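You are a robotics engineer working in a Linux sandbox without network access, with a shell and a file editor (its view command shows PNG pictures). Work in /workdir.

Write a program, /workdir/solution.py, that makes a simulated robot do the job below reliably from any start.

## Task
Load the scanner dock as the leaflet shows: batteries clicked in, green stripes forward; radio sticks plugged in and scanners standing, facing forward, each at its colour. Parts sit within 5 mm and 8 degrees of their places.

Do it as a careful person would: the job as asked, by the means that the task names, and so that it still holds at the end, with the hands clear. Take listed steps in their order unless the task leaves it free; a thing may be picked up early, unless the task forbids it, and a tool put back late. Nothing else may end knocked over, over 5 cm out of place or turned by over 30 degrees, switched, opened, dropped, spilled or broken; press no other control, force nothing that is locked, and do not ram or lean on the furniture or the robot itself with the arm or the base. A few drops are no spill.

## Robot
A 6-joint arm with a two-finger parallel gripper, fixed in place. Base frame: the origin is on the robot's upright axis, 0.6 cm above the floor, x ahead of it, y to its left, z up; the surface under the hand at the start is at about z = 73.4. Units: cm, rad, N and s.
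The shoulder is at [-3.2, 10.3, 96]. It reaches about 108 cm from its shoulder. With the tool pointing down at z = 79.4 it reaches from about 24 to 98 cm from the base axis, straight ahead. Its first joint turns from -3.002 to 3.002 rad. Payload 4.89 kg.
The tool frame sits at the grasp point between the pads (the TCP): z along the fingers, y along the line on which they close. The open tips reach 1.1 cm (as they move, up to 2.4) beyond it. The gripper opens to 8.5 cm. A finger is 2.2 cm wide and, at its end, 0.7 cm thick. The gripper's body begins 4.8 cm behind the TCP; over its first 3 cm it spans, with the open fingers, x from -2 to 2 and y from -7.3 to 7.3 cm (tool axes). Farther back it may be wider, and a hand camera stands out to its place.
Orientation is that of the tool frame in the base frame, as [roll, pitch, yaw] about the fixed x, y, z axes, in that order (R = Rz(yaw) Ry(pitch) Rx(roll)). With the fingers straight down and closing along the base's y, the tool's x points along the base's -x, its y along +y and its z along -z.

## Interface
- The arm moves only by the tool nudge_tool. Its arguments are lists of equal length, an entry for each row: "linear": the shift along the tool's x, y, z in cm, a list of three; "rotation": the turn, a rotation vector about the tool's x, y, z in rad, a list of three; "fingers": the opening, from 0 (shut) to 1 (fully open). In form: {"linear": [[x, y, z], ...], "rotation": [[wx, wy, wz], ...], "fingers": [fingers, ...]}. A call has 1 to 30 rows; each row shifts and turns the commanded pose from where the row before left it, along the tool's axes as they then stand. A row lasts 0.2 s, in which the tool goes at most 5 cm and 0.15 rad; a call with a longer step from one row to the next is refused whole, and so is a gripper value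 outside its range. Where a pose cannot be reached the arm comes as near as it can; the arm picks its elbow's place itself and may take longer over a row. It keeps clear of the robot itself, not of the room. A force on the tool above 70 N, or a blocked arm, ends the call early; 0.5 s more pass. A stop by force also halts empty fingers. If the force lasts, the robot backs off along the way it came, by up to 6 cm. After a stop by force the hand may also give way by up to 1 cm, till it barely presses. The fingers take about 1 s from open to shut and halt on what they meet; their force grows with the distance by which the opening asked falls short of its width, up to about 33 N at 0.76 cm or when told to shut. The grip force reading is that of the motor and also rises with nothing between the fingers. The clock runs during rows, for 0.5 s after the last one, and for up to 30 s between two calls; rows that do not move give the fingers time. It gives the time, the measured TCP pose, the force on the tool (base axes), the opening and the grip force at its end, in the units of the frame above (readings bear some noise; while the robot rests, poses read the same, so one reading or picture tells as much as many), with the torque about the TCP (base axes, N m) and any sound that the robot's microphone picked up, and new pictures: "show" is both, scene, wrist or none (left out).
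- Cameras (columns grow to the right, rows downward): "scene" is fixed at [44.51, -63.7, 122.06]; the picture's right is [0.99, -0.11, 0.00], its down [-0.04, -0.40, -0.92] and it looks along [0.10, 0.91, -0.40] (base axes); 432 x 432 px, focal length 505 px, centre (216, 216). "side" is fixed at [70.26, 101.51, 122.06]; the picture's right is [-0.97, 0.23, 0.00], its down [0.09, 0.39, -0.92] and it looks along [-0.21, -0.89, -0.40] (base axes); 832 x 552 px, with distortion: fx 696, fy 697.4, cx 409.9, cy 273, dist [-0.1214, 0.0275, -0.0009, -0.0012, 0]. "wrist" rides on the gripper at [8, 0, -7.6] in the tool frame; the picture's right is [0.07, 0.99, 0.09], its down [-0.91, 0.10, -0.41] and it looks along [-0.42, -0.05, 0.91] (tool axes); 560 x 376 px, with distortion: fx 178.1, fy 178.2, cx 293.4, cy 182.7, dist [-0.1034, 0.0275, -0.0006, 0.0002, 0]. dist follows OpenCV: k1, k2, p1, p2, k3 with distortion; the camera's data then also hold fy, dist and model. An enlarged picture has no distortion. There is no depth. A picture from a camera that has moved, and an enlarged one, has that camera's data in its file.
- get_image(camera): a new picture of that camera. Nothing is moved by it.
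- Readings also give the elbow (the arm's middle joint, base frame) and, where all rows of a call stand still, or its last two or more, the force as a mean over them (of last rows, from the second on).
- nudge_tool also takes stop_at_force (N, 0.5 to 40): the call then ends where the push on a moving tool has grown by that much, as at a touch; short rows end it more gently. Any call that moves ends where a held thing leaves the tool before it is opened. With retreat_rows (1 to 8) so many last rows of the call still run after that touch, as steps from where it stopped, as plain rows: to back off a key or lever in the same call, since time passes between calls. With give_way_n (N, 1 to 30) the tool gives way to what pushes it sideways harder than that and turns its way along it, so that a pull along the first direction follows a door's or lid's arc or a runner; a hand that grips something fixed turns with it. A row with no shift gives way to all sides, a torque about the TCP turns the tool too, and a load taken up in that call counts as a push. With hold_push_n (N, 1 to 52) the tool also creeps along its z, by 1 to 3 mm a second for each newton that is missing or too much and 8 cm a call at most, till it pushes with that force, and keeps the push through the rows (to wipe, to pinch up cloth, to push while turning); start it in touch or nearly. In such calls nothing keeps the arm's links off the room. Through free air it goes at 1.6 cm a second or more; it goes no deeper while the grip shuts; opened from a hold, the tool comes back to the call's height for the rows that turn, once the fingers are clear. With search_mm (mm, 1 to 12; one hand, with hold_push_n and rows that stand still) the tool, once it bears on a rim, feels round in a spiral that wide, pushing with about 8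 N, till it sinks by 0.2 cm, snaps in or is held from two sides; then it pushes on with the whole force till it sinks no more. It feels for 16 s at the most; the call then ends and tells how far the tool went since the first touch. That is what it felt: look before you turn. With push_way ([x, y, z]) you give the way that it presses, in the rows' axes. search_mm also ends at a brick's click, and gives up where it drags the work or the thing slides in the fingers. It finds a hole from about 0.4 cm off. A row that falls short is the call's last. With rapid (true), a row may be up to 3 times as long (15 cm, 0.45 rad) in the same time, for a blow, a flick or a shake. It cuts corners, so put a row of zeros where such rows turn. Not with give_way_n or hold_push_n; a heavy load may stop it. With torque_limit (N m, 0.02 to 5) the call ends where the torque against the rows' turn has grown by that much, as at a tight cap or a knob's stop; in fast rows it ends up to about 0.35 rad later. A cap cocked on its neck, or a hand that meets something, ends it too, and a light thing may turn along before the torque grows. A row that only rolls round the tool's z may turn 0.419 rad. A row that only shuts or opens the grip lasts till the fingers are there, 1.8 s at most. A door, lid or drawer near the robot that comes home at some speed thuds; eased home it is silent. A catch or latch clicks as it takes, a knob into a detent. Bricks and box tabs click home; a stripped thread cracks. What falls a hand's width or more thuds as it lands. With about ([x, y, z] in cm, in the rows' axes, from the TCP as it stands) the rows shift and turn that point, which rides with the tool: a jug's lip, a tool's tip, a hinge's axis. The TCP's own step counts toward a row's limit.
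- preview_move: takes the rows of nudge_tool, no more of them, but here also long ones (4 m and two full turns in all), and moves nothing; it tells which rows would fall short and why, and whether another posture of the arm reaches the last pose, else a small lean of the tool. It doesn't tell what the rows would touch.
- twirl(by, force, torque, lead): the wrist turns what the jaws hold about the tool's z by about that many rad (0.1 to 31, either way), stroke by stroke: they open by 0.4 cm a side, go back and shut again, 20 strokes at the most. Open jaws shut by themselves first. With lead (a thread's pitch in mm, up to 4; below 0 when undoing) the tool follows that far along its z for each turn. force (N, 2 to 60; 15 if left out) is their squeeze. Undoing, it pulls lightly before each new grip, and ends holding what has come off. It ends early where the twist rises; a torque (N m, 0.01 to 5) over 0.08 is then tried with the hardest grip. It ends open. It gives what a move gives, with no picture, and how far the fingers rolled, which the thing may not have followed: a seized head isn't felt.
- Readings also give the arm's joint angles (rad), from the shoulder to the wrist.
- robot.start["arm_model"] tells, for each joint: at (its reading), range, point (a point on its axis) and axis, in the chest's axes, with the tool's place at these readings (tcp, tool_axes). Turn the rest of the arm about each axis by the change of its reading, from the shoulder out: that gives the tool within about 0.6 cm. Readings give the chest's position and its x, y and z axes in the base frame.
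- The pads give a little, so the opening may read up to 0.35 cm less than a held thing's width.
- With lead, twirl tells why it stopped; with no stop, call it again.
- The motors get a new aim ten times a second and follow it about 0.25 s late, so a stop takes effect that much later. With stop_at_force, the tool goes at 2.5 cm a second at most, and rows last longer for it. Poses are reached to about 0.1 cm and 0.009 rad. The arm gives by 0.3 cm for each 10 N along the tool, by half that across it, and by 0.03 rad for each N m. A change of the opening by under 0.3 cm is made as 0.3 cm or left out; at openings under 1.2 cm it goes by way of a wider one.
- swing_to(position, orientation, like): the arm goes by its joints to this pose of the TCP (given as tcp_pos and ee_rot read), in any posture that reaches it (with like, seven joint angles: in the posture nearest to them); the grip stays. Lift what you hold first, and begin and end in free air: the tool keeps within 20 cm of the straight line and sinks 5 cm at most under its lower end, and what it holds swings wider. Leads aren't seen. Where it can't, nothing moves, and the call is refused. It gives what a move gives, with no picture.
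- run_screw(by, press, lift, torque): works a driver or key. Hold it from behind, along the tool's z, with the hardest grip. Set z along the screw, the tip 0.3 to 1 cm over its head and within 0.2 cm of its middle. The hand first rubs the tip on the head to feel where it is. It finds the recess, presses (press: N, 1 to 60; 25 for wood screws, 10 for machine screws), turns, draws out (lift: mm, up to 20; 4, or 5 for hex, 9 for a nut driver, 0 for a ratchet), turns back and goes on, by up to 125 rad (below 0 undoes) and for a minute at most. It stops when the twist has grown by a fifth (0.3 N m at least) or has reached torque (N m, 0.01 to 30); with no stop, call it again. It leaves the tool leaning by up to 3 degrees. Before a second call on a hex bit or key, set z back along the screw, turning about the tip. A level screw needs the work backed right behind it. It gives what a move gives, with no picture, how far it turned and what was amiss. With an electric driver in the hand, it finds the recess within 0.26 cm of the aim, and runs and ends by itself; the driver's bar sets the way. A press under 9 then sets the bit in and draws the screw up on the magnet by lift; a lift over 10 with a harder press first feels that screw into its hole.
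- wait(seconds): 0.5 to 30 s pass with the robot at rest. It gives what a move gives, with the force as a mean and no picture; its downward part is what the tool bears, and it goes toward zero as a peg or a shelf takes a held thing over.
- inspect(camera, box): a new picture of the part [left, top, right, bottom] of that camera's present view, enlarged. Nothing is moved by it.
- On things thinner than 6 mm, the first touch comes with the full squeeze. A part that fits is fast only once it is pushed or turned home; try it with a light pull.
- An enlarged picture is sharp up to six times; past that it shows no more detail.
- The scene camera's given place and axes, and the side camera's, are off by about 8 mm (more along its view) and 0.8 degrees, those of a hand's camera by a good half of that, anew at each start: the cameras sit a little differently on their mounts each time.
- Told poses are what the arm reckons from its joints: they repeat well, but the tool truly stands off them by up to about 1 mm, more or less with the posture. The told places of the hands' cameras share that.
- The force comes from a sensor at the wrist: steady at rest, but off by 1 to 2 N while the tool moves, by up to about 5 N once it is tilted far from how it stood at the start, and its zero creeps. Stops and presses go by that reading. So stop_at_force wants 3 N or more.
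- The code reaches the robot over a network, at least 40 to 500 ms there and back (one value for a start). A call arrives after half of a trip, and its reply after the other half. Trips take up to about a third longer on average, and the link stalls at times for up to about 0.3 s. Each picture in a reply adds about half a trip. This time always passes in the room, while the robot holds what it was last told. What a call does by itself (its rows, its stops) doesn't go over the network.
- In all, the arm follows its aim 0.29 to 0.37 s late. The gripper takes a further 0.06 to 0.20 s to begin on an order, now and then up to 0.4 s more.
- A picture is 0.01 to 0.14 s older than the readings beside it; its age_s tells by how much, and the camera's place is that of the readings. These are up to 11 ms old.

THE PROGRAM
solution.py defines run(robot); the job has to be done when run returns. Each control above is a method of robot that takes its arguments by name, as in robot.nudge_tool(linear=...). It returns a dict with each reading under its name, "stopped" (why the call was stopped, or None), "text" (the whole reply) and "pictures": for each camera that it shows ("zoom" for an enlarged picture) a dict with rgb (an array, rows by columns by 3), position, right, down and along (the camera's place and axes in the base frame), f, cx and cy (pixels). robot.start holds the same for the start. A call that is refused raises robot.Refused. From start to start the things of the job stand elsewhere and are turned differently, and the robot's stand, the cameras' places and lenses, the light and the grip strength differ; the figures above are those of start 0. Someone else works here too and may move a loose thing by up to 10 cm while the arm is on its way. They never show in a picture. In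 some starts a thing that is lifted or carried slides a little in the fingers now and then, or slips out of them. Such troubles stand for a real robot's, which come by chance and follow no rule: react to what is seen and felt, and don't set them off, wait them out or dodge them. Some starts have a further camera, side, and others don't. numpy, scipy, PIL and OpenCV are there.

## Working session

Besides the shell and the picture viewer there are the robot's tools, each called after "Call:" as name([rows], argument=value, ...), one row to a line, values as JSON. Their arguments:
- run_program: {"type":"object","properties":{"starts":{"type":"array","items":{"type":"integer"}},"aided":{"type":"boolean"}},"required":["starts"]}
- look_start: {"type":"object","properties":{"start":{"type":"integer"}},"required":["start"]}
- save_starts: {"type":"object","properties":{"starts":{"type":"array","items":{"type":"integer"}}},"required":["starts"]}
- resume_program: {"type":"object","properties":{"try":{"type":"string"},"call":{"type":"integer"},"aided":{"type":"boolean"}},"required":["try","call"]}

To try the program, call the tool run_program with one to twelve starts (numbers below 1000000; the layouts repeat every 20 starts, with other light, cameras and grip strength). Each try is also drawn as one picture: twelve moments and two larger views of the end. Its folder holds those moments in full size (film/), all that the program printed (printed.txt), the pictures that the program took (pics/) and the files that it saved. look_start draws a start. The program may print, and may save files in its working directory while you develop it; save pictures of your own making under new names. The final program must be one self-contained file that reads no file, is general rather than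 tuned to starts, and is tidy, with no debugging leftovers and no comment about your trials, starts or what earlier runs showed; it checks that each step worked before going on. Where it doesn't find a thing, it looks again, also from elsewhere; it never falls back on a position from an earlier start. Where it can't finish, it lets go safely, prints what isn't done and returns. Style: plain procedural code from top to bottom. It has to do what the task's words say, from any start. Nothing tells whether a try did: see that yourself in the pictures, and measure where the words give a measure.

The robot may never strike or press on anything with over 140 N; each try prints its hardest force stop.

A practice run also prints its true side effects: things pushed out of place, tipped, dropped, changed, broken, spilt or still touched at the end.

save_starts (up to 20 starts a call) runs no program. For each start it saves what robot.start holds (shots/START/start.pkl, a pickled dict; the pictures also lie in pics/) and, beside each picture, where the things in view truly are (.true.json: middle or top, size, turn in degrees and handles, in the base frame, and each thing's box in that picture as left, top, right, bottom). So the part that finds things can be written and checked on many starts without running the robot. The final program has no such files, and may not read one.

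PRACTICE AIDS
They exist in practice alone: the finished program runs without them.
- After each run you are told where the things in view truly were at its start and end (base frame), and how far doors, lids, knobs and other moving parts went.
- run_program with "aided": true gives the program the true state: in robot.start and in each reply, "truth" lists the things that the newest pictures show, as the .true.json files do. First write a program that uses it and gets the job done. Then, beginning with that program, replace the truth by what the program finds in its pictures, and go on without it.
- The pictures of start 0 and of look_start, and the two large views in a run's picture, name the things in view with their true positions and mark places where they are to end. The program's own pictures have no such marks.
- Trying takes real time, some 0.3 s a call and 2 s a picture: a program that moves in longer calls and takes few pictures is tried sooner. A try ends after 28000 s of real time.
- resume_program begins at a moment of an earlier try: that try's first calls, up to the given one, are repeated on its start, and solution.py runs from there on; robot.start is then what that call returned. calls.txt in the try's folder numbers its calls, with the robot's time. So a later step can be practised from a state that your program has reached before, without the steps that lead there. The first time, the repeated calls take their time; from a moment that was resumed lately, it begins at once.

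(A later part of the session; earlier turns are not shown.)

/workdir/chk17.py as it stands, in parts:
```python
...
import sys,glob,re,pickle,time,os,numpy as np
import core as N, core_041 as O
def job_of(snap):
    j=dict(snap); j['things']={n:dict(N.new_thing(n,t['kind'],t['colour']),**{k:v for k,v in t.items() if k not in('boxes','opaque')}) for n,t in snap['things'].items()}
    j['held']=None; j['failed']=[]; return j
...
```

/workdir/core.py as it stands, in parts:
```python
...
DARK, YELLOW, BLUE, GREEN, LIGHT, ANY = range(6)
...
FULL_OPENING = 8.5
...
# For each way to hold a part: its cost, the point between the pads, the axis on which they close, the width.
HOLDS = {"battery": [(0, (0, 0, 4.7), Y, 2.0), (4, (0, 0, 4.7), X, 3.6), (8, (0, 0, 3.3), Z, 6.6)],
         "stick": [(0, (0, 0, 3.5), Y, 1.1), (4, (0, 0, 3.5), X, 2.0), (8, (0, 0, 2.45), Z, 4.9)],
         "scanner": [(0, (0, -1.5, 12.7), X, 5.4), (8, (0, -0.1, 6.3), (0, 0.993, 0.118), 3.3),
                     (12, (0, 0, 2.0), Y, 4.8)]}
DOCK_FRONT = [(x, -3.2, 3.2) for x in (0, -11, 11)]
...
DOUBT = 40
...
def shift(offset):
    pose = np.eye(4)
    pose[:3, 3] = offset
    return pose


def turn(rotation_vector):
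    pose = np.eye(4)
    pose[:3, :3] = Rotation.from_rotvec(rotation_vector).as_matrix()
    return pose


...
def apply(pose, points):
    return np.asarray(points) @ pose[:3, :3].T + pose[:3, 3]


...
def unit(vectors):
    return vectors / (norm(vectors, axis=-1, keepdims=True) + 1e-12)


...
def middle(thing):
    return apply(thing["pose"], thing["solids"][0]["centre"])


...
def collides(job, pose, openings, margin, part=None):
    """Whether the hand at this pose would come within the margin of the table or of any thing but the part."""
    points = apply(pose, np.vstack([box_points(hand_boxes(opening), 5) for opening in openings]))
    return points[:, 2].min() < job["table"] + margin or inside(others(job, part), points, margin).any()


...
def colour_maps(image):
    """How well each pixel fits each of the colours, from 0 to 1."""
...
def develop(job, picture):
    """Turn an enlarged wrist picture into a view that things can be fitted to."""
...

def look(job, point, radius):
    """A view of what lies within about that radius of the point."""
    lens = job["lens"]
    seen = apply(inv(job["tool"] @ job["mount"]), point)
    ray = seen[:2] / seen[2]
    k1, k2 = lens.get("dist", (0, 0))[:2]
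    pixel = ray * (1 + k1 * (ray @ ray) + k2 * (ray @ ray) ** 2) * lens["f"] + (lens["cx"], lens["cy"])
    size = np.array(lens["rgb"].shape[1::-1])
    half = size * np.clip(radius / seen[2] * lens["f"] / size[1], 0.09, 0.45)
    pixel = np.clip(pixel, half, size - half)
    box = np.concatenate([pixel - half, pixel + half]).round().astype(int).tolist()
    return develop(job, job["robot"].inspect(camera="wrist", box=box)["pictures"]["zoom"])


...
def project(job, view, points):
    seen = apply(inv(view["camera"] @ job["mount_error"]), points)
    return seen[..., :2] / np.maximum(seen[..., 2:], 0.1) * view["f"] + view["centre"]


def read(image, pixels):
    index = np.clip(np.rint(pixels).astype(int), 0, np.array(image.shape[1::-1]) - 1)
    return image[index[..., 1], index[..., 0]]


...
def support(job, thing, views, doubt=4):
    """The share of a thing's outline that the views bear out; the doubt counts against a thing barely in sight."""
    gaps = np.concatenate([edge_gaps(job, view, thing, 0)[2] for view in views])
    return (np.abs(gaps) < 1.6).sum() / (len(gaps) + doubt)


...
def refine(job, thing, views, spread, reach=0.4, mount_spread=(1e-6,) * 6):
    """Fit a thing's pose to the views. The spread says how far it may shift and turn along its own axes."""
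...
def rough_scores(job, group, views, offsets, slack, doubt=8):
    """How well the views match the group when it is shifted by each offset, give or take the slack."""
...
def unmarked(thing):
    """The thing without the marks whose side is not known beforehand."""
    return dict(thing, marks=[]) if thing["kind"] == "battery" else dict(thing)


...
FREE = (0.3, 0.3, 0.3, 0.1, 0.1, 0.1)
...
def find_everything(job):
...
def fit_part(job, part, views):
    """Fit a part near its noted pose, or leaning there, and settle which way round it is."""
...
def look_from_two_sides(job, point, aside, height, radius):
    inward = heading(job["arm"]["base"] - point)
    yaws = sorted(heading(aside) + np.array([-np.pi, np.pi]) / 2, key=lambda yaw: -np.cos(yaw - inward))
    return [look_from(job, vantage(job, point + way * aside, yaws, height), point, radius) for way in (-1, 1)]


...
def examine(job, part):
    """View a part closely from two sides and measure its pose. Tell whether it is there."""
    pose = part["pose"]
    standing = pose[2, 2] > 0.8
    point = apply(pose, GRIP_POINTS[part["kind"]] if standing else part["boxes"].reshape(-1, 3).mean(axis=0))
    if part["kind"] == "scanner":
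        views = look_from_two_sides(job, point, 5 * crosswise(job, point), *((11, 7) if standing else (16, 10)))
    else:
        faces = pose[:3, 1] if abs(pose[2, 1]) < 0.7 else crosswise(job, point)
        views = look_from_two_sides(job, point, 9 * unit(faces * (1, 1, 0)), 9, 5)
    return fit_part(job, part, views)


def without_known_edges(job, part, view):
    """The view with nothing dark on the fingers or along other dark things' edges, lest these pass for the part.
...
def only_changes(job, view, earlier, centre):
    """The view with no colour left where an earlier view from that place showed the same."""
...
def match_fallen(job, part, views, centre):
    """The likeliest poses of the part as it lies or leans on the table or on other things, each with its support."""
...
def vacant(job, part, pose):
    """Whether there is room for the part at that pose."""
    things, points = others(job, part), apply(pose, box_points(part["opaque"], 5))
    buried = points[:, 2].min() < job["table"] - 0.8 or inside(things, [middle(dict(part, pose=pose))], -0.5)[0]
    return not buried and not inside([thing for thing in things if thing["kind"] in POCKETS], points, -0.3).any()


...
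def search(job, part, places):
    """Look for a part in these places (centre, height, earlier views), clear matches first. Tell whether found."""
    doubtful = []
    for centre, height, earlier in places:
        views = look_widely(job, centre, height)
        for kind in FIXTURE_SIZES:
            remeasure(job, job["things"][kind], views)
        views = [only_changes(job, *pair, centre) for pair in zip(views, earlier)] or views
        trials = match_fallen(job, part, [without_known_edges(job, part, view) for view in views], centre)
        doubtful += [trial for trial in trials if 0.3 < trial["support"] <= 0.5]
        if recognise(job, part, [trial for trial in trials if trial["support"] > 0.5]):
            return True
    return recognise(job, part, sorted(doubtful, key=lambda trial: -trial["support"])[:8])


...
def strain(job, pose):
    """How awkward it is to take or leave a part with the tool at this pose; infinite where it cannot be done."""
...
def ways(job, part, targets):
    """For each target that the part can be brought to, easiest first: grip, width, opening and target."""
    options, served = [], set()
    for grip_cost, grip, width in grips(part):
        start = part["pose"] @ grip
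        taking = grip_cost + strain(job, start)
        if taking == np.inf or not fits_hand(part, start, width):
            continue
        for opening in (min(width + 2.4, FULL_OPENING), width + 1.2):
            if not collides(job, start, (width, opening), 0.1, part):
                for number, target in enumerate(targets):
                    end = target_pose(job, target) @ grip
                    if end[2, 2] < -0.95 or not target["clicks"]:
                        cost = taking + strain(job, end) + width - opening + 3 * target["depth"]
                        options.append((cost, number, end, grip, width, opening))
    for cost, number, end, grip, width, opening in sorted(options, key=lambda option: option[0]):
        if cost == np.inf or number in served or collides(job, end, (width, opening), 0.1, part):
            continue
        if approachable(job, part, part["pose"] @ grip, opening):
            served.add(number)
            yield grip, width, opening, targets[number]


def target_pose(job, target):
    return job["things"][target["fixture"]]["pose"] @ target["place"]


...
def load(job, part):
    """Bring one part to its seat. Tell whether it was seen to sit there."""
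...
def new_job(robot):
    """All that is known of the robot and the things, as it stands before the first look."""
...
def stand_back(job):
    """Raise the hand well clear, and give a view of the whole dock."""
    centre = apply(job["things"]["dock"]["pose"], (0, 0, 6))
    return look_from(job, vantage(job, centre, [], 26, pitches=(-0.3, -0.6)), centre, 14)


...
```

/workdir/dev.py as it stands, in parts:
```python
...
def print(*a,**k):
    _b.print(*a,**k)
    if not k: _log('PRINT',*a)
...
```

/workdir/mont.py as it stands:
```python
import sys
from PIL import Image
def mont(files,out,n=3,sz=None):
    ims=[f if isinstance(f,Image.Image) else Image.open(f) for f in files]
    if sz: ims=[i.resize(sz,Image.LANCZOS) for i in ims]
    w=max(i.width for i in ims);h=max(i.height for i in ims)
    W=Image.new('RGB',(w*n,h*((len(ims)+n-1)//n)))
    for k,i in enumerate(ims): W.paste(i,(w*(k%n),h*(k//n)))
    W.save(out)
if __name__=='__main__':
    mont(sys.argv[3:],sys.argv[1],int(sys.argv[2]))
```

View /workdir/runs/043_start406/film.png

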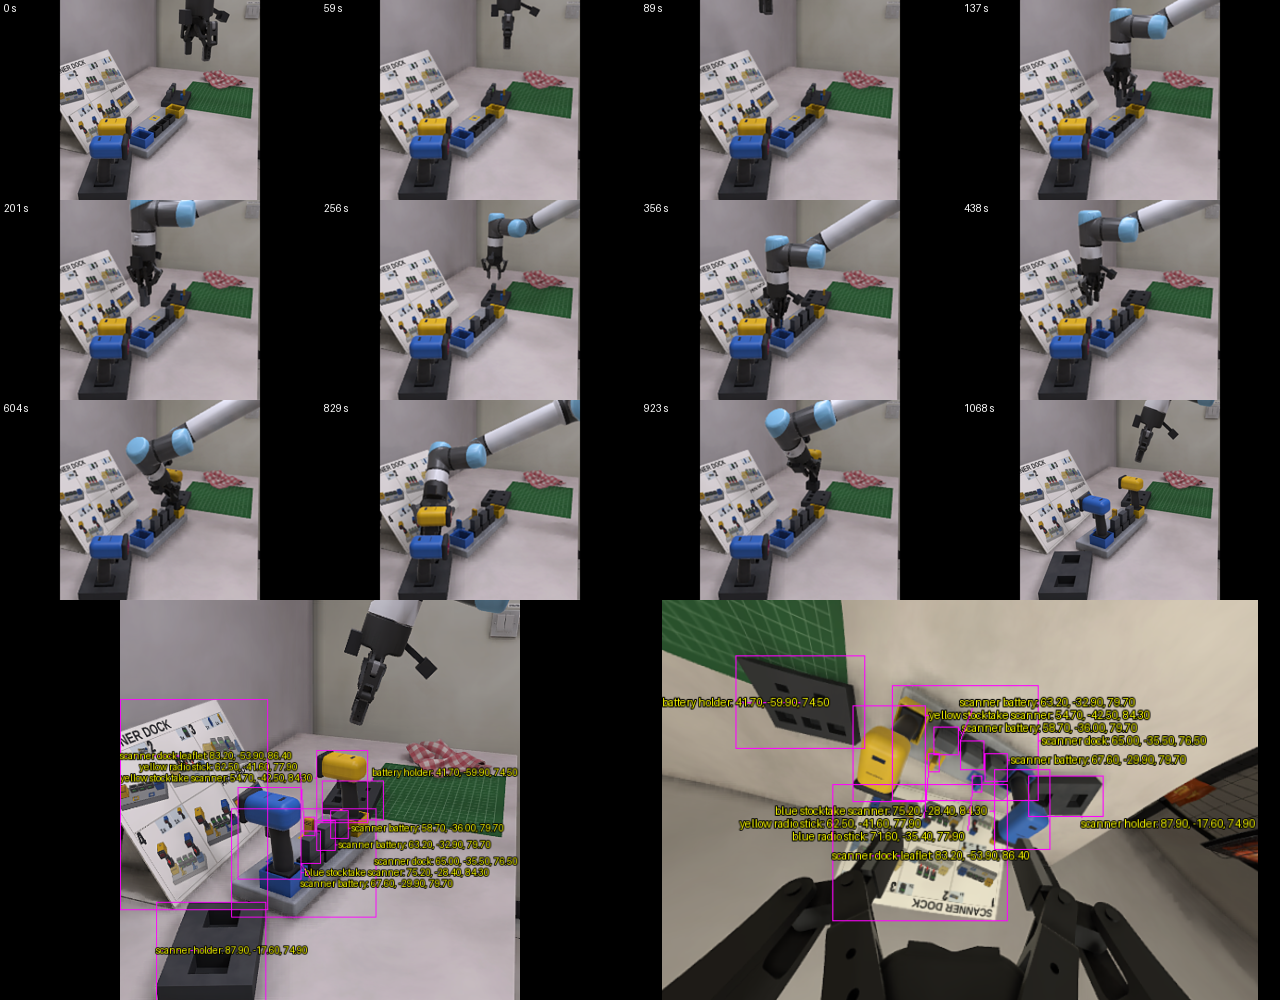

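```bash
cd /workdir && kill -- -$(cat /tmp/bash_jobs.1000/241ecc4504d4/pid) 2>/dev/null; python - <<'E'
s=open('core.py').read()
def rep(a,b):
    global s
    assert s.count(a)==1,a
    s=s.replace(a,b)
rep('''(4, (0, 0, 4.7), X, 3.6), (8, (0, 0, 3.3), Z, 6.6)],
''','''(4, (0, 0, 4.7), X, 3.6), (8, (0, 0, 3.3), Z, 6.6),
                     (12, (0, 0, 1.5), Y, 2.0), (14, (0, 0, 1.5), X, 3.6)],
''')
rep('''(4, (0, 0, 3.5), X, 2.0), (8, (0, 0, 2.45), Z, 4.9)],
''','''(4, (0, 0, 3.5), X, 2.0), (8, (0, 0, 2.45), Z, 4.9),
                   (12, (0, 0, 2.0), Y, 1.1), (14, (0, 0, 2.0), X, 2.0)],
''')
rep('''        for opening in (min(width + 2.4, FULL_OPENING), width + 1.2):
            if not collides(job, start, (width, opening), 0.1, part):
                for number, target in enumerate(targets):
                    end = target_pose(job, target) @ grip
                    if end[2, 2] < -0.95 or not target["clicks"]:
                        cost = taking + strain(job, end) + width - opening + 3 * target["depth"]
                        options.append((cost, number, end, grip, width, opening))
''','''        openings = [min(width + play, FULL_OPENING) for play in (2.4, 1.2, 0.6)]
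        openings = [opening for opening in openings if not collides(job, start, (width, opening), 0.1, part)]
        for number, target in enumerate(targets if openings else []):
            end = target_pose(job, target) @ grip
            if end[2, 2] < -0.95 or not target["clicks"]:
                cost = taking + strain(job, end) + 3 * target["depth"]
                options += [(cost + 3 / (opening - width), number, end, grip, width, opening) for opening in openings]
''')
open('core.py','w').write(s)
E
awk 'length>120' core.py; sed -i 's/core_041/core_043/' chk17.py
python - <<'E'
import pickle,glob
s=pickle.load(open(sorted(glob.glob('shots/*/start.pkl'))[0],'rb'))
am={k:(v.tolist() if hasattr(v,'tolist') else v) for k,v in s['arm_model'].items()}
open('res404.py','w').write('''

# ======== dev: resume with two batteries seated and the third fallen
def run(robot):
    r=robot.nudge_tool(linear=[[0,0,0]]*2,rotation=[[0,0,0]]*2,fingers=[1,1],show='wrist')
    type(robot).start={'arm_model':%r,**robot.start,**r}
    job=new_job(robot); find_everything(job); T=job['things']; job['records']=[(c,h,[]) for c,h,_ in job['records']]
    for n,x in (('battery 1',-5.4),('battery 2',5.4)):
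        T[n].update(pose=T['dock']['pose']@shift((x,3.2,3.2)),stands_in='dock',clicked=True)
    T['battery 3'].update(pose=T['dock']['pose'].copy(),stands_in=None,lost=True)
    print('loaded',load(job,T['battery 3']))
    stand_back(job)
'''%am)
E
cat core.py res404.py dev.py > solution.py; sed -n 150,163p runs/043_start404/calls.txt; (python chk17.py 036 > a.txt 2>&1 & python chk17.py 031 > b.txt 2>&1; wait; cat a.txt b.txt | cut -c1-150)
```

```text
150 326.3 s nudge_tool
151 326.4 s inspect
152 329.1 s nudge_tool
153 330.9 s nudge_tool
154 332.5 s nudge_tool
155 334.2 s nudge_tool
156 335.7 s nudge_tool
157 337.5 s nudge_tool
158 339.0 s nudge_tool
159 341.5 s nudge_tool
160 341.5 s inspect
161 343.7 s nudge_tool
162 343.7 s inspect
163 376.0 s nudge_tool
71 plans compared
71 plans compared
```

Call:
resume_program(try="043_start404", call=161, aided=true)

```text
start 404: the program ran to its end; ended at 1404 s after 326 calls; force stops 0; side effects: none; picture: runs/045_start404/film.png
truly, at the start (base frame, cm): scanner dock middle [70.2, -30.0, 77.9], turned -140.0 degrees; yellow stocktake scanner middle [89.4, -11.2, 83.2], turned -92.0 degrees; blue stocktake scanner middle [89.8, -1.6, 83.2], turned -92.0 degrees; scanner battery middle [54.0, -51.3, 78.5], turned 42.0 degrees; scanner battery middle [50.1, -54.9, 78.5], turned -138.0 degrees; scanner battery middle [46.1, -58.5, 78.5], turned 42.0 degrees; yellow radio stick middle [48.6, -48.1, 77.7], turned 44.0 degrees; blue radio stick middle [43.4, -52.8, 77.7], turned 43.0 degrees; battery holder middle [48.0, -52.7, 75.9], turned -138.0 degrees
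truly, at the end (base frame, cm): scanner dock middle [70.2, -30.0, 77.9], turned -140.0 degrees; yellow stocktake scanner middle [89.4, -11.2, 83.2], turned -92.0 degrees; blue stocktake scanner middle [89.8, -1.6, 83.2], turned -92.0 degrees; scanner battery middle [76.4, -28.9, 81.1], turned -139.0 degrees; scanner battery middle [68.2, -35.9, 81.1], turned -139.0 degrees; scanner battery middle [72.1, -26.7, 80.1], turned 43.0 degrees; yellow radio stick middle [48.6, -48.1, 77.7], turned 44.0 degrees; blue radio stick middle [43.4, -52.8, 77.7], turned 43.0 degrees; scanner dock leaflet middle [85.1, -49.0, 87.9], turned -134.0 degrees; battery holder middle [48.0, -52.7, 75.9], turned -138.0 degrees
battery 3: it slipped out of the fingers
battery 3: it is no longer where it was seen
could not find the battery 3
loaded False
```

```bash
cd /workdir && cp core_043.py solution.py; cut -c1-330 runs/045_start404/out.txt | head -50
```

```text
 354.3 find dock True [0.74, 0.73] pic1 sup[0.85, 0.83] [ 69.96 -29.88  77.78] yaw -139.4 tilt 0.0 ERR [-0.24  0.12 -0.12] yaw 0.6 truetilt 0
 373.9 calib True pic6 sup[0.84, '..', 0.86] [-0.05  0.08  0.26] [-0.001  -0.0014  0.0007] [ 70.16 -30.04  77.78] yaw -139.5 tilt 0.0 ERR [-0.04 -0.04 -0.12] yaw 0.5 truetilt 0
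 381.6 find tray False [0.34, 0.18] pic7 sup[] 
 381.6 find holder False [0.3, 0.33] pic7 sup[] 
 400.2 find tray True [0.58, 0.4, 0.56, 0.41] pic9 sup[0.93, 0.95] [ 47.95 -52.68  75.78] yaw -137.9 tilt 0.0 ERR [-0.05  0.02 -0.12] yaw 0.1 truetilt 0
 400.2 find holder False [0.2, 0.22] pic9 sup[] 
 420.7 find holder True [0.43, 0.78, 0.28, 0.66] pic11 sup[0.95, 0.9] [91.61 -6.56 76.18] yaw -92.1 tilt 0.0 ERR [ 0.01 -0.06 -0.12] yaw -0.1 truetilt 0
 440.9 recorded pic17 sup[]
 445.4 fallen [67.25, -27.29, 76.08] 0.54 pic19 sup[0.81, '..', 0.95] ['0.64 [ 74.14 -25.23  79.53] yaw -172.8 tilt 93.1 ERR [-0.06  0.07 -0.07] yaw 142.2 truetilt 90', '0.55 [ 74.12 -25.27  79.08] yaw 30.6 tilt 69.7 ERR [-0.08  0.03 -0.52] yaw -14.4 truetilt 90', '0.53 [ 79.51 -47.5   78.17] yaw -118.7 tilt 34.3 ERR [ 11.31 -11
 487.0 examine battery 3 True True pic21 sup[0.78, 0.86] [ 74.18 -25.34  79.52] yaw -37.7 tilt 90.4 ERR [-0.02 -0.04 -0.08] yaw -82.7 truetilt 90 seat 7.49 1.597
 487.0    plan pitch -60 width 2.0 open 3.2 dock [-0.  -6.5  5. ] [[29.6, -1.1, 0.5, 0.0], [37.5, 0.3, 0.2, 0.0]]
 533.3    picked pic22 sup[0.87] 1.99 [ 1.29 -0.    1.85] [-49.6  -0. ]
 548.5    grip pic23 sup[] [1.24 0.   1.76] [-49.6  -0. ] [ 68.01 -27.6   82.59] yaw 164.8 tilt 89.9 ERR [ 0.01 -0.1  -0.01] yaw 66.8 truetilt 89
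 548.5    hover pic23 sup[] [ 70.15 -29.99  77.79] yaw -139.5 tilt 0.0 ERR [-0.05  0.01 -0.11] yaw 0.5 truetilt 0
 553.1       rows {'stop_at_force': 5} [66.06, -25.21, 81.82] [0.5, -1.5, 0.1] 1.99 ['TOUCH'] [-0.02  0.  ] h=0.18
 553.1    inserted False h=0.18
 574.4 examine battery 3 True True pic25 sup[0.79, 0.76] [ 68.05 -27.5   79.49] yaw -124.2 tilt 90.1 ERR [-0.05  0.   -0.11] yaw -74.2 truetilt 90 seat 9.92 2.094
 574.4    plan pitch -60 width 2.0 open 4.4 dock [11.  -3.2  3.2] [[10.2, 0.2, 0.1, 0.0], [45.1, 0.1, 0.1, 0.0]]
 617.6    picked pic26 sup[0.6] 1.99 [ 3.31 -0.    4.22] [-49.5   0. ]
 618.7 !!! nudge_tool [69.05, -28.69, 92.63] stopped in row 5: the held thing left the tool; the commanded pose is now the measured one None
 623.9 PRINT battery 3: it slipped out of the fingers
 627.4 fallen [67.25, -27.29, 76.08] 0.5 pic28 sup[0.77, '..', 0.95] ['0.47 [ 79.52 -47.65  78.02] yaw -122.8 tilt 33.6 ERR [ 11.32 -11.75  -3.08] yaw 16.2 truetilt 0', '0.44 [ 79.52 -47.75  78.42] yaw -11.1 tilt 29.0 ERR [ 11.32 -11.85  -2.68] yaw 127.9 truetilt 0', '0.42 [86.8  -5.91 79.64] yaw -142.1 tilt 52.0 ERR [10.4  22.9
 662.3 fallen [88.7, -3.81, 76.18] 0.37 pic30 sup[0.73, '..', 0.92] ['0.43 [109.17  16.91  78.57] yaw -136.3 tilt 34.3 ERR [32.77 45.81 -2.53] yaw 2.7 truetilt 1', '0.41 [111.74  18.81  77.89] yaw -136.1 tilt 31.3 ERR [35.34 47.71 -3.21] yaw 2.9 truetilt 1', '0.41 [110.37  17.31  77.74] yaw -140.3 tilt 33.7 ERR [33.97 46.21 -3.3
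 701.1 fallen [45.04, -49.93, 75.78] 0.41 pic32 sup[0.77, '..', 0.94] ['0.63 [ 36.69 -49.12  78.  ] yaw 59.8 tilt 59.2 ERR [-31.51 -13.22  -3.1 ] yaw -161.2 truetilt 0', '0.62 [ 40.71 -47.83  77.09] yaw 57.0 tilt 74.2 ERR [-27.49 -11.93  -4.01] yaw -164.0 truetilt 0', '0.62 [ 41.91 -46.5   77.94] yaw -140.2 tilt 59.8 ERR [-26.29
 736.1 examine battery 3 False True pic34 sup[0.37, '..', 0.44] [ 36.69 -49.12  78.  ] yaw 59.8 tilt 59.2 ERR [-31.51 -13.22  -3.1 ] yaw -161.2 truetilt 0 seat 39.41 2.990
 746.2 examine battery 3 False True pic36 sup[0.39, '..', 0.49] [ 40.71 -47.83  77.09] yaw 57.0 tilt 74.2 ERR [-27.49 -11.93  -4.01] yaw -164.0 truetilt 0 seat 35.33 3.037
 754.5 examine battery 3 False True pic38 sup[0.28, '..', 0.34] [ 41.91 -46.5   77.94] yaw -140.2 tilt 59.8 ERR [-26.29 -10.6   -3.16] yaw -1.2 truetilt 0 seat 36.15 1.044
 773.8 examine battery 3 True False pic40 sup[0.27, '..', 0.6] [ 79.28 -47.12  78.18] yaw -135.8 tilt 24.0 ERR [ 11.08 -11.22  -2.92] yaw 3.2 truetilt 0 seat 17.33 0.420
 773.8    plan pitch 0 width 2.0 open 4.4 dock [11.  -3.2  3.2] [[15.1, 1.7, 0.2, 4.1], [27.9, 0.1, 0.0, 0.0]]
 815.9 PRINT battery 3: it is no longer where it was seen
 824.7 fallen [67.25, -27.29, 76.08] 0.48 pic43 sup[0.3, '..', 0.96] ['0.50 [ 80.02 -48.18  78.3 ] yaw -128.9 tilt 24.2 ERR [ 11.82 -12.28  -2.8 ] yaw 10.1 truetilt 0', '0.47 [ 80.32 -47.31  78.07] yaw -140.8 tilt 34.3 ERR [ 12.12 -11.41  -3.03] yaw -1.8 truetilt 0', '0.40 [ 81.   -48.31  77.59] yaw -120.4 tilt 54.2 ERR [ 12.8  
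 860.3 fallen [45.04, -49.93, 75.78] 0.37 pic45 sup[0.78, '..', 0.93] ['0.65 [ 41.88 -46.56  77.86] yaw -140.4 tilt 60.2 ERR [-26.32 -10.66  -3.24] yaw -1.4 truetilt 0', '0.63 [ 39.86 -47.16  77.76] yaw -44.9 tilt 1.6 ERR [-28.34 -11.26  -3.34] yaw 94.1 truetilt 0', '0.62 [ 39.46 -49.05  77.51] yaw -138.7 tilt 51.3 ERR [-28.74 -
 896.2 examine battery 3 False False pic47 sup[0.41, '..', 0.5] [ 41.88 -46.56  77.86] yaw -140.4 tilt 60.2 ERR [-26.32 -10.66  -3.24] yaw -1.4 truetilt 0 seat 36.19 1.051
 907.0 examine battery 3 False False pic49 sup[0.44, '..', 0.45] [ 39.86 -47.16  77.76] yaw -44.9 tilt 1.6 ERR [-28.34 -11.26  -3.34] yaw 94.1 truetilt 0 seat 35.78 1.653
 917.3 examine battery 3 False False pic51 sup[0.21, '..', 0.42] [ 39.46 -49.05  77.51] yaw -138.7 tilt 51.3 ERR [-28.74 -13.15  -3.59] yaw 0.3 truetilt 0 seat 39.23 0.896
 931.4 fallen [88.7, -3.81, 76.18] 0.39 pic53 sup[0.74, '..', 0.94] ['0.43 [109.91  19.51  78.78] yaw 52.7 tilt 29.6 ERR [33.51 48.41 -2.32] yaw -168.3 truetilt 1', '0.42 [110.73  17.28  77.34] yaw -137.5 tilt 31.5 ERR [34.33 46.18 -3.76] yaw 1.5 truetilt 1', '0.42 [106.79  16.06  78.49] yaw 23.3 tilt 54.2 ERR [30.39 44.96 -2.61
 976.4 examine battery 3 False False pic55 sup[0.28, '..', 0.47] [ 80.02 -48.18  78.3 ] yaw -128.9 tilt 24.2 ERR [ 11.82 -12.28  -2.8 ] yaw 10.1 truetilt 0 seat 18.71 0.454
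 994.0 examine battery 3 False False pic57 sup[0.25, '..', 0.55] [ 80.32 -47.31  78.07] yaw -140.8 tilt 34.3 ERR [ 12.12 -11.41  -3.03] yaw -1.8 truetilt 0 seat 18.79 0.599
1016.2 examine battery 3 False False pic59 sup[0.1, '..', 0.28] [109.91  19.51  78.78] yaw 52.7 tilt 29.6 ERR [33.51 48.41 -2.32] yaw -168.3 truetilt 1 seat 65.59 2.993
1029.5 examine battery 3 False False pic61 sup[0.07, '..', 0.38] [110.73  17.28  77.34] yaw -137.5 tilt 31.5 ERR [34.33 46.18 -3.76] yaw 1.5 truetilt 1 seat 62.99 0.554
1042.8 examine battery 3 False False pic63 sup[0.12, '..', 0.27] [106.79  16.06  78.49] yaw 23.3 tilt 54.2 ERR [30.39 44.96 -2.61] yaw 162.3 truetilt 1 seat 61.80 2.854
1067.2 examine battery 3 False False pic65 sup[0.13, '..', 0.54] [ 81.   -48.31  77.59] yaw -120.4 tilt 54.2 ERR [ 12.8  -12.41  -3.51] yaw 18.6 truetilt 0 seat 20.32 0.980
1079.2 fallen [60.78, -35.21, 75.78] 0.42 pic67 sup[0.75, '..', 0.94] ['0.53 [ 80.27 -47.5   77.98] yaw -119.4 tilt 38.1 ERR [ 12.07 -11.6   -3.12] yaw 19.6 truetilt 0', '0.52 [ 80.63 -46.8   78.1 ] yaw -133.9 tilt 31.5 ERR [ 12.43 -10.9   -3.  ] yaw 5.1 truetilt 0', '0.50 [ 81.71 -45.67  78.6 ] yaw -151.5 tilt 33.0 ERR [13.51 -
1120.0 examine battery 3 False False pic69 sup[0.19, '..', 0.42] [ 80.27 -47.5   77.98] yaw -119.4 tilt 38.1 ERR [ 12.07 -11.6   -3.12] yaw 19.6 truetilt 0 seat 18.56 0.716
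1135.9 examine battery 3 False False pic71 sup[0.25, '..', 0.52] [ 80.63 -46.8   78.1 ] yaw -133.9 tilt 31.5 ERR [ 12.43 -10.9   -3.  ] yaw 5.1 truetilt 0 seat 18.47 0.559
1146.8 fallen [80.34, -25.14, 75.78] 0.51 pic73 sup[0.75, '..', 0.94] ['0.53 [ 79.91 -47.89  78.1 ] yaw -154.7 tilt 45.0 ERR [ 11.71 -11.99  -3.  ] yaw -15.7 truetilt 0', '0.53 [ 77.63 -46.56  78.15] yaw -170.5 tilt 27.7 ERR [  9.43 -10.66  -2.95] yaw -31.5 truetilt 0', '0.51 [ 80.47 -47.55  78.03] yaw -174.2 tilt 52.0 ERR [ 12.
1190.5 examine battery 3 False False pic75 sup[0.28, '..', 0.41] [ 79.91 -47.89  78.1 ] yaw -154.7 tilt 45.0 ERR [ 11.71 -11.99  -3.  ] yaw -15.7 truetilt 0 seat 19.58 0.800
1205.1 examine battery 3 False False pic77 sup[0.28, '..', 0.43] [ 77.63 -46.56  78.15] yaw -170.5 tilt 27.7 ERR [  9.43 -10.66  -2.95] yaw -31.5 truetilt 0 seat 16.82 0.724
1216.6 examine battery 3 False False pic79 sup[0.16, '..', 0.53] [ 80.47 -47.55  78.03] yaw -174.2 tilt 52.0 ERR [ 12.27 -11.65  -3.07] yaw -35.2 truetilt 0 seat 19.35 1.002
1228.8 fallen [59.72, -57.19, 75.78] 0.44 pic81 sup[0.9, '..', 0.89] ['0.54 [ 70.87 -55.98  77.44] yaw -24.0 tilt 30.0 ERR [  2.67 -20.08  -3.66] yaw 115.0 truetilt 0', '0.51 [ 72.08 -55.01  78.29] yaw -41.0 tilt 31.4 ERR [  3.88 -19.11  -2.81] yaw 98.0 truetilt 0', '0.49 [ 80.36 -46.16  79.23] yaw 42.3 tilt 30.7 ERR [ 12.16 -10
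```

```bash
cd /workdir && cat > chk20.py <<'E'
import sys,pickle,json,numpy as np,time
sys.argv=sys.argv[:1]
from chk17 import job_of
from core import *
from PIL import Image
from mont import mont
V=pickle.load(open('runs/045_start404/views.pkl','rb'))
j=job_of(V[28][1]); p=j['things']['battery 3']
def dv(k): return develop(dict(j,tool=V[k][1]['tool'],width=V[k][1]['width']),V[k][0])
views=[dv(27),dv(28)]
import glob
E=[]
for v in views:
    f=min((f for f in sorted(glob.glob('runs/043_start404/pics/0[0-6]*_zoom.json'))),key=lambda f:norm(np.array(json.load(open(f))['position'])-v['camera'][:3,3]))
    d=json.load(open(f)); d['rgb']=np.array(Image.open(f[:-4]+'png').convert('RGB')); print(f,norm(np.array(d['position'])-v['camera'][:3,3])); E.append(d)
c=np.array([67.25,-27.29,76.08])
vs=[only_changes(j,v,develop(j,e),c) for v,e in zip(views,E)]
t=[x for x in V[28][2] if x['name']=='scanner battery']; print([(x['centre'],x['yaw'],x['tilt']) for x in t])
for r in match_fallen(j,p,[without_known_edges(j,p,v) for v in vs],c): print(round(r['support'],2),middle(r).round(1),r['pose'][:3,2].round(2))
mont([Image.fromarray(V[k][0]['rgb']).crop((140,110,420,298)) for k in (27,28)],'v.png',2,(700,470))
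E
python chk20.py
```

```text
0 plans compared
runs/043_start404/pics/055_zoom.json 0.07874007874011778
runs/043_start404/pics/057_zoom.json 0.1396424004376858
[([76.4, -28.9, 81.1], -139.0, 1), ([68.2, -35.9, 81.1], -139.0, 0), ([72.1, -26.7, 80.1], 43.0, 64)]
0.26 [ 50.8 -51.2  80.8] [ 0.68 -0.67  0.29]
0.23 [ 51.6 -50.7  80.3] [ 0.74 -0.53  0.41]
0.22 [ 71.6 -30.8  79.2] [-0.37  0.48  0.8 ]
```

View /workdir/v.png

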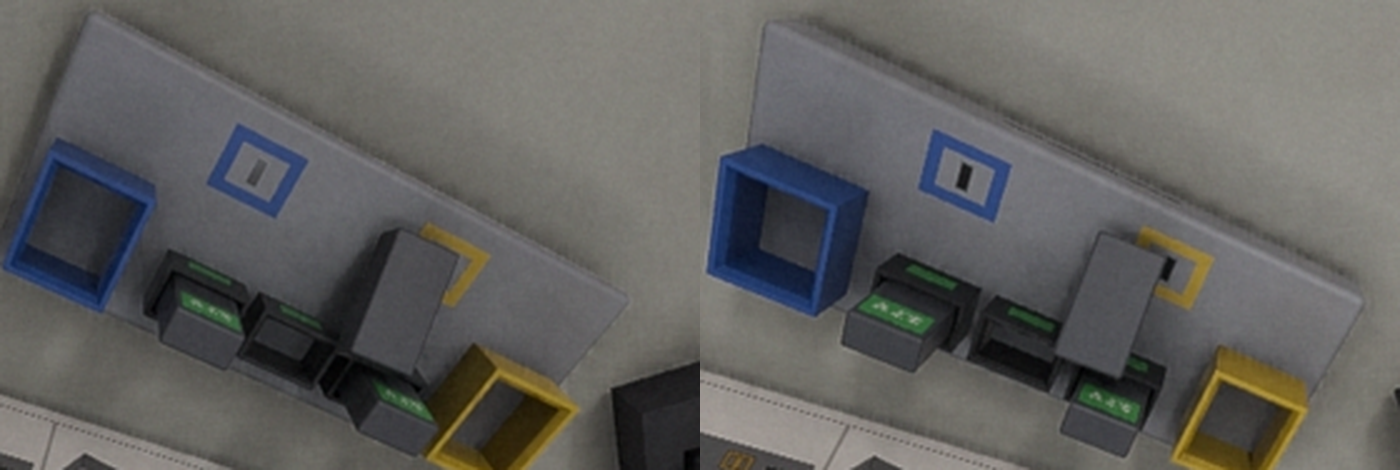

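```bash
cd /workdir && sed '/^for r in match_fallen/,$d' chk20.py > chk21.py && cat >> chk21.py <<'E'
D=j['things']['dock']['pose']; print(j['white'])
ws=[without_known_edges(j,p,v) for v in vs]; wn=[without_known_edges(j,p,v) for v in views]
q=dict(unmarked(p),pose=shift((72.1,-26.7,80.0))@turn(np.radians(43)*Z)@turn(np.radians(64)*X)@shift((0,0,-3.3)))
for name,W in (('raw',views),('edges masked',wn),('changes',ws)):
    r=dict(q); print(name,rough_scores(j,[r],W,np.zeros((1,3)),0.28,DOUBT),refine(j,r,W,FREE,0.6),support(j,r,W,DOUBT),vacant(j,p,r['pose']))
ims=[]
for v,w in zip(views,ws):
    px=project(j,v,apply(q['pose'],[(0,1,z) for z in (1,3.3,5.5)])); print('face',read(v['image'],px).round(2).tolist(),'plate',read(v['image'],project(j,v,apply(D,DOCK_FRONT))).round(2).tolist())
    for a in (v['colours'][DARK],w['colours'][DARK]): ims.append(Image.fromarray((255*a).astype(np.uint8)).convert('RGB').crop((140,110,420,298)))
mont(ims,'v.png',4,(400,268))
E
python chk21.py; cat fs2.py chk13.py
```

```text
0 plans compared
runs/043_start404/pics/055_zoom.json 0.07874007874011778
runs/043_start404/pics/057_zoom.json 0.1396424004376858
[([76.4, -28.9, 81.1], -139.0, 1), ([68.2, -35.9, 81.1], -139.0, 0), ([72.1, -26.7, 80.1], 43.0, 64)]
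[115.24644 115.24644 110.74462]
raw [0.28667079] 0.3706896551724138 0.28289473684210525 True
edges masked [0.08843094] 0.2672413793103448 0.20394736842105263 True
changes [0.08843094] 0.2672413793103448 0.20394736842105263 True
face [[0.6800000071525574, 0.6700000166893005, 0.7300000190734863], [0.6499999761581421, 0.6499999761581421, 0.7099999785423279], [0.6499999761581421, 0.6499999761581421, 0.7099999785423279]] plate [[0.8100000023841858, 0.8199999928474426, 0.8799999952316284], [0.8199999928474426, 0.8299999833106995, 0.8700000047683716], [0.7900000214576721, 0.800000011920929, 0.8700000047683716]]
face [[0.7200000286102295, 0.7300000190734863, 0.7900000214576721], [0.7099999785423279, 0.7099999785423279, 0.7799999713897705], [0.699999988079071, 0.699999988079071, 0.7699999809265137]] plate [[0.9100000262260437, 0.9300000071525574, 1.0], [0.949999988079071, 0.9599999785423279, 1.0099999904632568], [0.8600000143051147, 0.8500000238418579, 0.9399999976158142]]
# cases with recorded views: (run, pic, name, centre, [now0, now1], [old0, old1], truth)
from vw import *
import glob,re,os
TN={'yellow stick':'yellow radio stick','blue stick':'blue radio stick','yellow scanner':'yellow stocktake scanner','blue scanner':'blue stocktake scanner'}
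TC={'stick':(0,0,2.45),'battery':(0,0,3.3),'scanner':(0,-2.08,7.95)}
def truth(P,i,job,name):
    ts=[t for k in [i,i-1,i-2,i-3,i+1,i+2] if k<len(P) for t in P[k][2] if t['name']==TN.get(name,'scanner battery')]
    if name.startswith('battery'):
        ts=[t for t in ts if all(np.linalg.norm(C.middle(o)-t['centre'])>1 for o in job['things'].values() if o['kind']=='battery' and o['name']!=name)]
    return ts[0] if ts else None
def build():
    S=[]
    for f in sorted(glob.glob('runs/*/out.txt')):
        run=f.split('/')[1]; L=open(f).read().split('\n')
        if run<'033' or not any(' fallen' in l for l in L): continue
        P=load(run)
        for l in L:
            m=re.search(r'examine (\w+ \w+)',l)
            if m: name=m.group(1)
            m=re.search(r'recorded pic(\d+)',l)
            if m: r=int(m[1])
            m=re.search(r'fallen (\[.*?\]) \S+ pic(\d+)',l)
            if m:
                i=int(m[2]); job=mkjob(P[i][1])
                old=[k for k in (r,r-2,r-4) if np.linalg.norm(P[k][1]['tool']-P[i][1]['tool'])<.6]
                if old: S.append((run,i,name,np.array(eval(m[1])),[P[k][:2] for k in (i-1,i,old[0]-1,old[0])],truth(P,i,job,name)))
    pickle.dump(S,open('fs2.pkl','wb')); print(len(S))
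def case(s):
    run,i,name,centre,P,t=s
    job=mkjob(P[1][1]); V=[mkview(P,k) for k in range(4)]
    for kind in C.FIXTURE_SIZES: C.remeasure(job,job['things'][kind],V[:2])
    return job,job['things'][name],V[:2],V[2:],centre
if __name__=='__main__':
    if len(sys.argv)==1: build(); sys.exit()
    S=pickle.load(open('fs2.pkl','rb')); ims=[]
    for a in sys.argv[1:]:
        s=[s for s in S if f'{s[0]}:{s[1]}'.endswith(a)][-1]
        job,part,V,O,centre=case(s)
        for k in (0,1):
            m=C.only_changes(job,V[k],O[k],centre)['colours'][C.ANY]
            im=np.clip(V[k]['image']**.7*230,0,255).astype(np.uint8)
            cv2.drawContours(im,cv2.findContours((m>0).astype(np.uint8),cv2.RETR_LIST,cv2.CHAIN_APPROX_NONE)[0],-1,(255,0,0),1)
            if s[5]: cv2.circle(im,C.project(job,V[k],np.array(s[5]['centre'])).round().astype(int).tolist(),3,(255,0,255),-1)
            ims.append(Image.fromarray(im))
    mont(ims,'v.png',2)
from fs2 import *
import time
from multiprocessing import Pool
cv2.setNumThreads(1)
S=pickle.load(open('fs2.pkl','rb'))
def masked(s):
    job,part,V,O,centre=case(s)
    return job,part,[C.without_known_edges(job,part,C.only_changes(job,v,o,centre)) for v,o in zip(V,O)],centre
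def one(k):
    run,i,name,_,P,t=S[k]
    job,part,views,centre=masked(S[k])
    t0=time.time(); r=C.match_fallen(job,part,views,centre)
    errs=[np.linalg.norm(C.apply(x['pose'],TC[part['kind']])-t['centre']) for x in r]
    tag='ok ' if errs and errs[0]<1.2 else 'top3' if errs and min(errs)<1.2 else 'MISS'
    pickle.dump(r,open(f'/tmp/c13_{run[9:]}_{i}.pkl','wb'))
    return f"{tag} {run[9:]}:{i} {name[-7:]} h{t['centre'][2]-job['table']:.1f} t{t['tilt']} {time.time()-t0:.0f}s "+' '.join('%.1f/%.2f/h%.1f/t%.0f'%(e,x['support'],C.middle(x)[2]-job['table'],np.degrees(np.arccos(x['pose'][2,2]))) for e,x in zip(errs,r))
if __name__=='__main__':
    ks=[];seen=set()
    for k,s in enumerate(S):
        if not s[5] or len(sys.argv)>1 and not any(a in f'{s[0]}:{s[1]} {s[2]}' for a in sys.argv[1:]): continue
        job=mkjob(s[4][1][1])
        if not all(C.in_picture(v,C.project(job,v,np.array(s[5]['centre']))) for v in (mkview(s[4],0),mkview(s[4],1))): continue
        key=(s[0],s[2],tuple(np.round(s[5]['centre'])))
        if key in seen: continue
        seen.add(key); ks.append(k)
    with Pool(2) as p:
        for l in p.imap(one,ks): print(l,flush=True)
```

View /workdir/v.png

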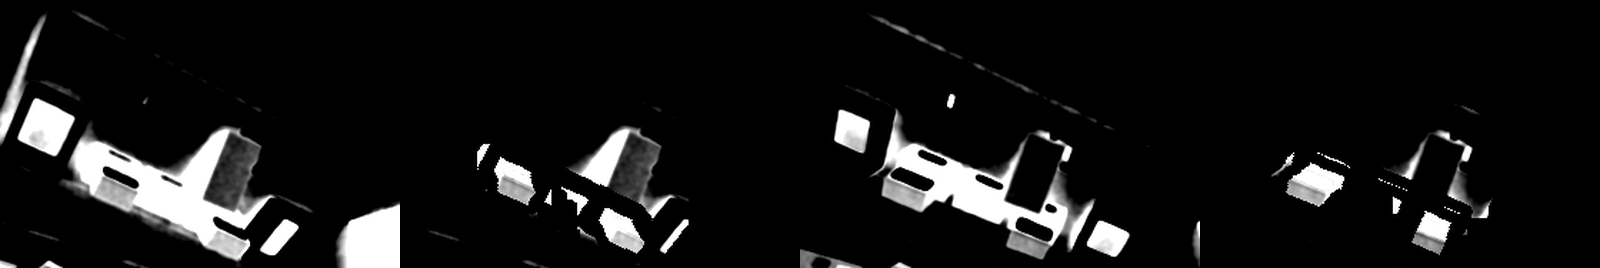

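```bash
cd /workdir && cat chk14.py vw.py | head -70; tail -3 runs/045_start404/calls.txt; grep -n " 62[3-7]\.[0-9] s" runs/045_start404/calls.txt; python fs2.py; (timeout 560 python chk13.py battery > c13_old.txt 2>&1; cat c13_old.txt)
```

```text
# close fits of loose parts
from fs2 import *
import time
from multiprocessing import Pool
cv2.setNumThreads(1)
def build():
    S=pickle.load(open('fs3.pkl','rb')) if os.path.exists('fs3.pkl') else []
    done={s[0] for s in S}
    for f in sorted(glob.glob('runs/*/out.txt')):
        run=f.split('/')[1]; L=open(f).read().split('\n')
        if run<'024' or run in done or not any(' fallen' in l for l in L): continue
        P=load(run); nf=0; seen=set()
        for l in L:
            m=re.search(r'examine (\w+ \w+) (\w+) \w+ pic(\d+)',l)
            if not m: continue
            name,i=m[1],int(m[3]); job=mkjob(P[i][1]); part=job['things'][name]
            if part.get('stands_in'): continue
            t=truth(P,i,job,name); e=np.linalg.norm(C.apply(part['pose'],TC[part['kind']])-t['centre']) if t else 99
            key=(name,tuple(np.round(C.middle(part)/1.5)),round(part['pose'][2,2]*3))
            if key in seen: continue
            seen.add(key)
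            if e>3:
                nf+=1
                if nf>10 and m[2]=='False': continue
            S.append((run,i,name,e,[P[k][:2] for k in (i-1,i)],t))
    pickle.dump(S,open('fs3.pkl','wb')); print(len(S),sum(s[3]<3 for s in S))
if sys.argv[1:]==['build']: build(); sys.exit()
S=pickle.load(open('fs3.pkl','rb'))
def prep(s):
    P=s[4]; job=mkjob(P[1][1])
    for th in job['things'].values(): th.update({k:v for k,v in C.new_thing('',th['kind'],th['colour']).items() if k in('boxes','opaque')})
    return job,job['things'][s[2]],[mkview(P,0),mkview(P,1)]
def one(k):
    run,i,name,e0,P,t=S[k]; job,part,views=prep(S[k])
    ok=C.fit_part(job,part,views)
    e=np.linalg.norm(C.apply(part['pose'],TC[part['kind']])-t['centre']) if t else 99
    tag=('good' if e<.5 else 'OFF' if e<3.5 else 'PHANTOM') if ok else 'LOST' if e0<3 else 'none'
    return tag,f"{run[:3]}_{run[9:]}:{i} {name[-7:]} e0={e0:.1f} e={e:.1f} t{t and t['tilt']} s={C.support(job,C.unmarked(part),views):.2f}",C.support(job,C.unmarked(part),views),part['kind']
if __name__=='__main__':
    ks=[k for k,s in enumerate(S) if len(sys.argv)==1 or any(a in f'{s[0]}:{s[1]} {s[2]}' for a in sys.argv[1:])]
    with Pool(2) as p: R=p.map(one,ks,1)
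    for r in sorted(R):
        if r[0].isupper(): print(*r[:2])
    from collections import Counter
    print(Counter(r[0] for r in R))
    for k in TC: print(k,sorted(round(float(r[2]),2) for r in R if r[0]=='good' and r[3]==k)[:12])
# offline viewer for views.pkl
import pickle, sys, numpy as np, cv2, importlib
from PIL import Image
import core as C
from mont import mont
def load(run): return pickle.load(open(f'runs/{run}/views.pkl','rb'))
def mkjob(snap):
    job=dict(snap); job['things']={}; job.setdefault('failed',[])
    for n,t in snap['things'].items():
        th=C.new_thing(n,t['kind'],t['colour']); th.update(t); job['things'][n]=th
    job['held']=job['things'].get(snap['held']) if snap['held'] else None
    return job
def mkview(P,i):
    return C.develop(mkjob(P[i][1]),P[i][0])
def overlay(job,view,rgb,things,label=''):
    im=np.ascontiguousarray(rgb).copy()
    for th in things:
        pts,nr,gaps=C.edge_gaps(job,view,th,0)
        if len(pts)==0: continue
        px=C.project(job,view,pts)
        for p,g in zip(px,gaps):
            col=(255,0,0) if np.isnan(g) else (0,255,0) if abs(g)<1.6 else (255,0,255)
            cv2.circle(im,(int(round(p[0])),int(round(p[1]))),1,col,-1)
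    cv2.putText(im,label,(4,16),cv2.FONT_HERSHEY_SIMPLEX,0.5,(255,0,0),1)
485 1402.3 s nudge_tool
486 1403.6 s nudge_tool
487 1403.7 s inspect
262:262 623.9 s nudge_tool
263:263 625.4 s nudge_tool
264:264 625.4 s inspect
265:265 627.4 s nudge_tool
266:266 627.5 s inspect
132
ok  102:31 ttery 2 h3.6 t90 29s 1.0/0.47/h4.5/t67 1.2/0.46/h4.8/t70 1.4/0.45/h4.9/t88
ok  102:50 ttery 3 h6.3 t41 61s 0.2/0.54/h6.5/t42 1.5/0.46/h7.6/t67 3.1/0.44/h9.0/t29
ok  104:23 ttery 1 h1.1 t90 24s 0.1/0.74/h1.1/t91 1.0/0.61/h2.0/t92 1.1/0.59/h2.2/t67
ok  104:42 ttery 2 h1.1 t90 35s 0.1/0.70/h1.0/t91 0.5/0.61/h1.5/t72 1.5/0.60/h2.3/t56
ok  104:75 ttery 3 h7.4 t98 51s 0.1/0.59/h7.3/t82 0.1/0.51/h7.4/t61 0.7/0.48/h8.1/t78
ok  110:28 ttery 1 h5.5 t114 21s 0.9/0.57/h6.2/t49 0.8/0.56/h5.2/t50 0.2/0.52/h5.3/t67
ok  110:66 ttery 3 h3.3 t120 42s 0.2/0.58/h3.4/t60 1.1/0.48/h2.3/t105 1.5/0.47/h3.9/t29
top3 114:38 ttery 3 h8.6 t48 27s 4.2/0.37/h4.8/t40 3.5/0.36/h5.5/t34 0.6/0.35/h9.1/t37
top3 101:50 ttery 2 h1.0 t90 40s 1.4/0.55/h2.4/t82 0.1/0.53/h0.9/t90 1.9/0.45/h2.7/t33
ok  101:79 ttery 1 h1.0 t90 42s 0.1/0.69/h1.0/t91 1.2/0.55/h2.2/t48 1.3/0.52/h2.2/t64
ok  108:22 ttery 3 h3.7 t90 44s 0.2/0.58/h3.8/t60 0.1/0.57/h3.5/t91 0.8/0.55/h4.4/t71
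ok  108:39 ttery 2 h1.9 t90 42s 0.1/0.70/h1.8/t89 1.6/0.57/h3.1/t77 1.5/0.57/h3.2/t53
ok  108:60 ttery 1 h1.1 t90 53s 0.7/0.60/h1.3/t69 0.7/0.59/h1.1/t86 1.1/0.57/h1.1/t91
ok  111:22 ttery 1 h1.0 t90 19s 0.2/0.74/h1.2/t85 0.7/0.64/h1.7/t71 0.6/0.62/h1.7/t60
ok  111:45 ttery 2 h9.1 t0 47s 0.0/0.47/h9.1/t0 0.5/0.46/h9.3/t31 0.6/0.45/h9.2/t26
ok  111:62 ttery 3 h4.2 t90 58s 0.2/0.67/h4.4/t87 0.8/0.61/h5.0/t71 0.4/0.60/h3.8/t69
ok  113:21 ttery 1 h1.9 t90 22s 0.2/0.66/h1.9/t90 0.5/0.54/h1.7/t91 1.6/0.52/h3.5/t50
ok  113:38 ttery 2 h3.7 t90 28s 0.2/0.53/h3.5/t94 1.4/0.50/h4.9/t41 0.2/0.50/h3.8/t73
ok  113:70 ttery 3 h1.1 t90 46s 0.2/0.70/h1.2/t92 2.2/0.59/h2.7/t52 2.2/0.57/h2.8/t52
ok  117:26 ttery 2 h1.3 t88 23s 0.2/0.59/h1.2/t88 0.6/0.59/h1.7/t88 1.7/0.59/h2.8/t50
ok  117:31 ttery 2 h1.3 t87 29s 0.6/0.61/h1.2/t89 0.7/0.57/h1.0/t87 0.5/0.57/h1.6/t78
MISS 117:38 ttery 2 h1.3 t87 26s 3.7/0.53/h3.6/t35 3.2/0.46/h3.5/t38 3.1/0.42/h3.2/t32
MISS 117:79 ttery 2 h1.3 t87 26s 2.7/0.47/h3.2/t51 4.0/0.46/h3.7/t35 3.2/0.44/h3.4/t37
MISS 117:147 ttery 3 h1.3 t87 31s 24.8/0.43/h5.9/t1 24.6/0.36/h5.9/t27 25.1/0.36/h7.3/t26
ok  117:170 ttery 1 h1.1 t90 51s 0.1/0.74/h1.1/t91 0.5/0.68/h1.6/t72 2.5/0.50/h3.1/t60
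ok  125:24 ttery 2 h6.5 t0 17s 0.3/0.58/h6.8/t3 2.4/0.53/h4.7/t91 3.3/0.51/h3.8/t72
MISS 404:28 ttery 3 h5.6 t64 17s 3.2/0.26/h4.9/t23 1.9/0.25/h4.9/t28 3.9/0.24/h4.6/t53
```

```bash
cd /workdir && cp core.py core_045.py && python chk14.py build && python - <<'E'
s=open('core.py').read()
def rep(a,b):
    global s
    assert s.count(a)==1,a
    s=s.replace(a,b)
rep('''def look(job, point, radius):
''','''def dimmed(view):
    """The view with mid grey counted as dark, which is how a fallen battery looks where it catches the light."""
    return dict(view, colours=colour_maps(0.77 * cv2.GaussianBlur(view["image"], (0, 0), 0.8)))


def look(job, point, radius):
''')
rep('''        views = look_from_two_sides(job, point, 9 * unit(faces * (1, 1, 0)), 9, 5)
    return fit_part(job, part, views)
''','''        views = look_from_two_sides(job, point, 9 * unit(faces * (1, 1, 0)), 9, 5)
    fallen_battery = part["kind"] == "battery" and not part["stands_in"]
    return fit_part(job, part, views) or (fallen_battery and fit_part(job, part, list(map(dimmed, views))))
''')
rep('''        views = [only_changes(job, *pair, centre) for pair in zip(views, earlier)] or views
''','''        if earlier and part["kind"] == "battery":
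            views = list(map(dimmed, views))
        views = [only_changes(job, *pair, centre) for pair in zip(views, earlier)] or views
''')
open('core.py','w').write(s)
E
sed -i 's/C.only_changes(job,v,o,centre)) for v,o/C.only_changes(job,C.dimmed(v) if part["kind"]=="battery" else v,o,centre)) for v,o/' chk13.py
sed 's/ok=C.fit_part(job,part,views)/ok=C.fit_part(job,part,views) or C.fit_part(job,part,list(map(C.dimmed,views)))/' chk14.py > chk14d.py
python chk13.py battery > c13_new.txt 2>&1; cut -c1-75 c13_new.txt; echo OLD; python chk14.py battery; echo NEW; python chk14d.py battery
```

```text
431 237
Still running in the background as job /tmp/bash_jobs.1000/24fe818abb34 (pid 12183).
```

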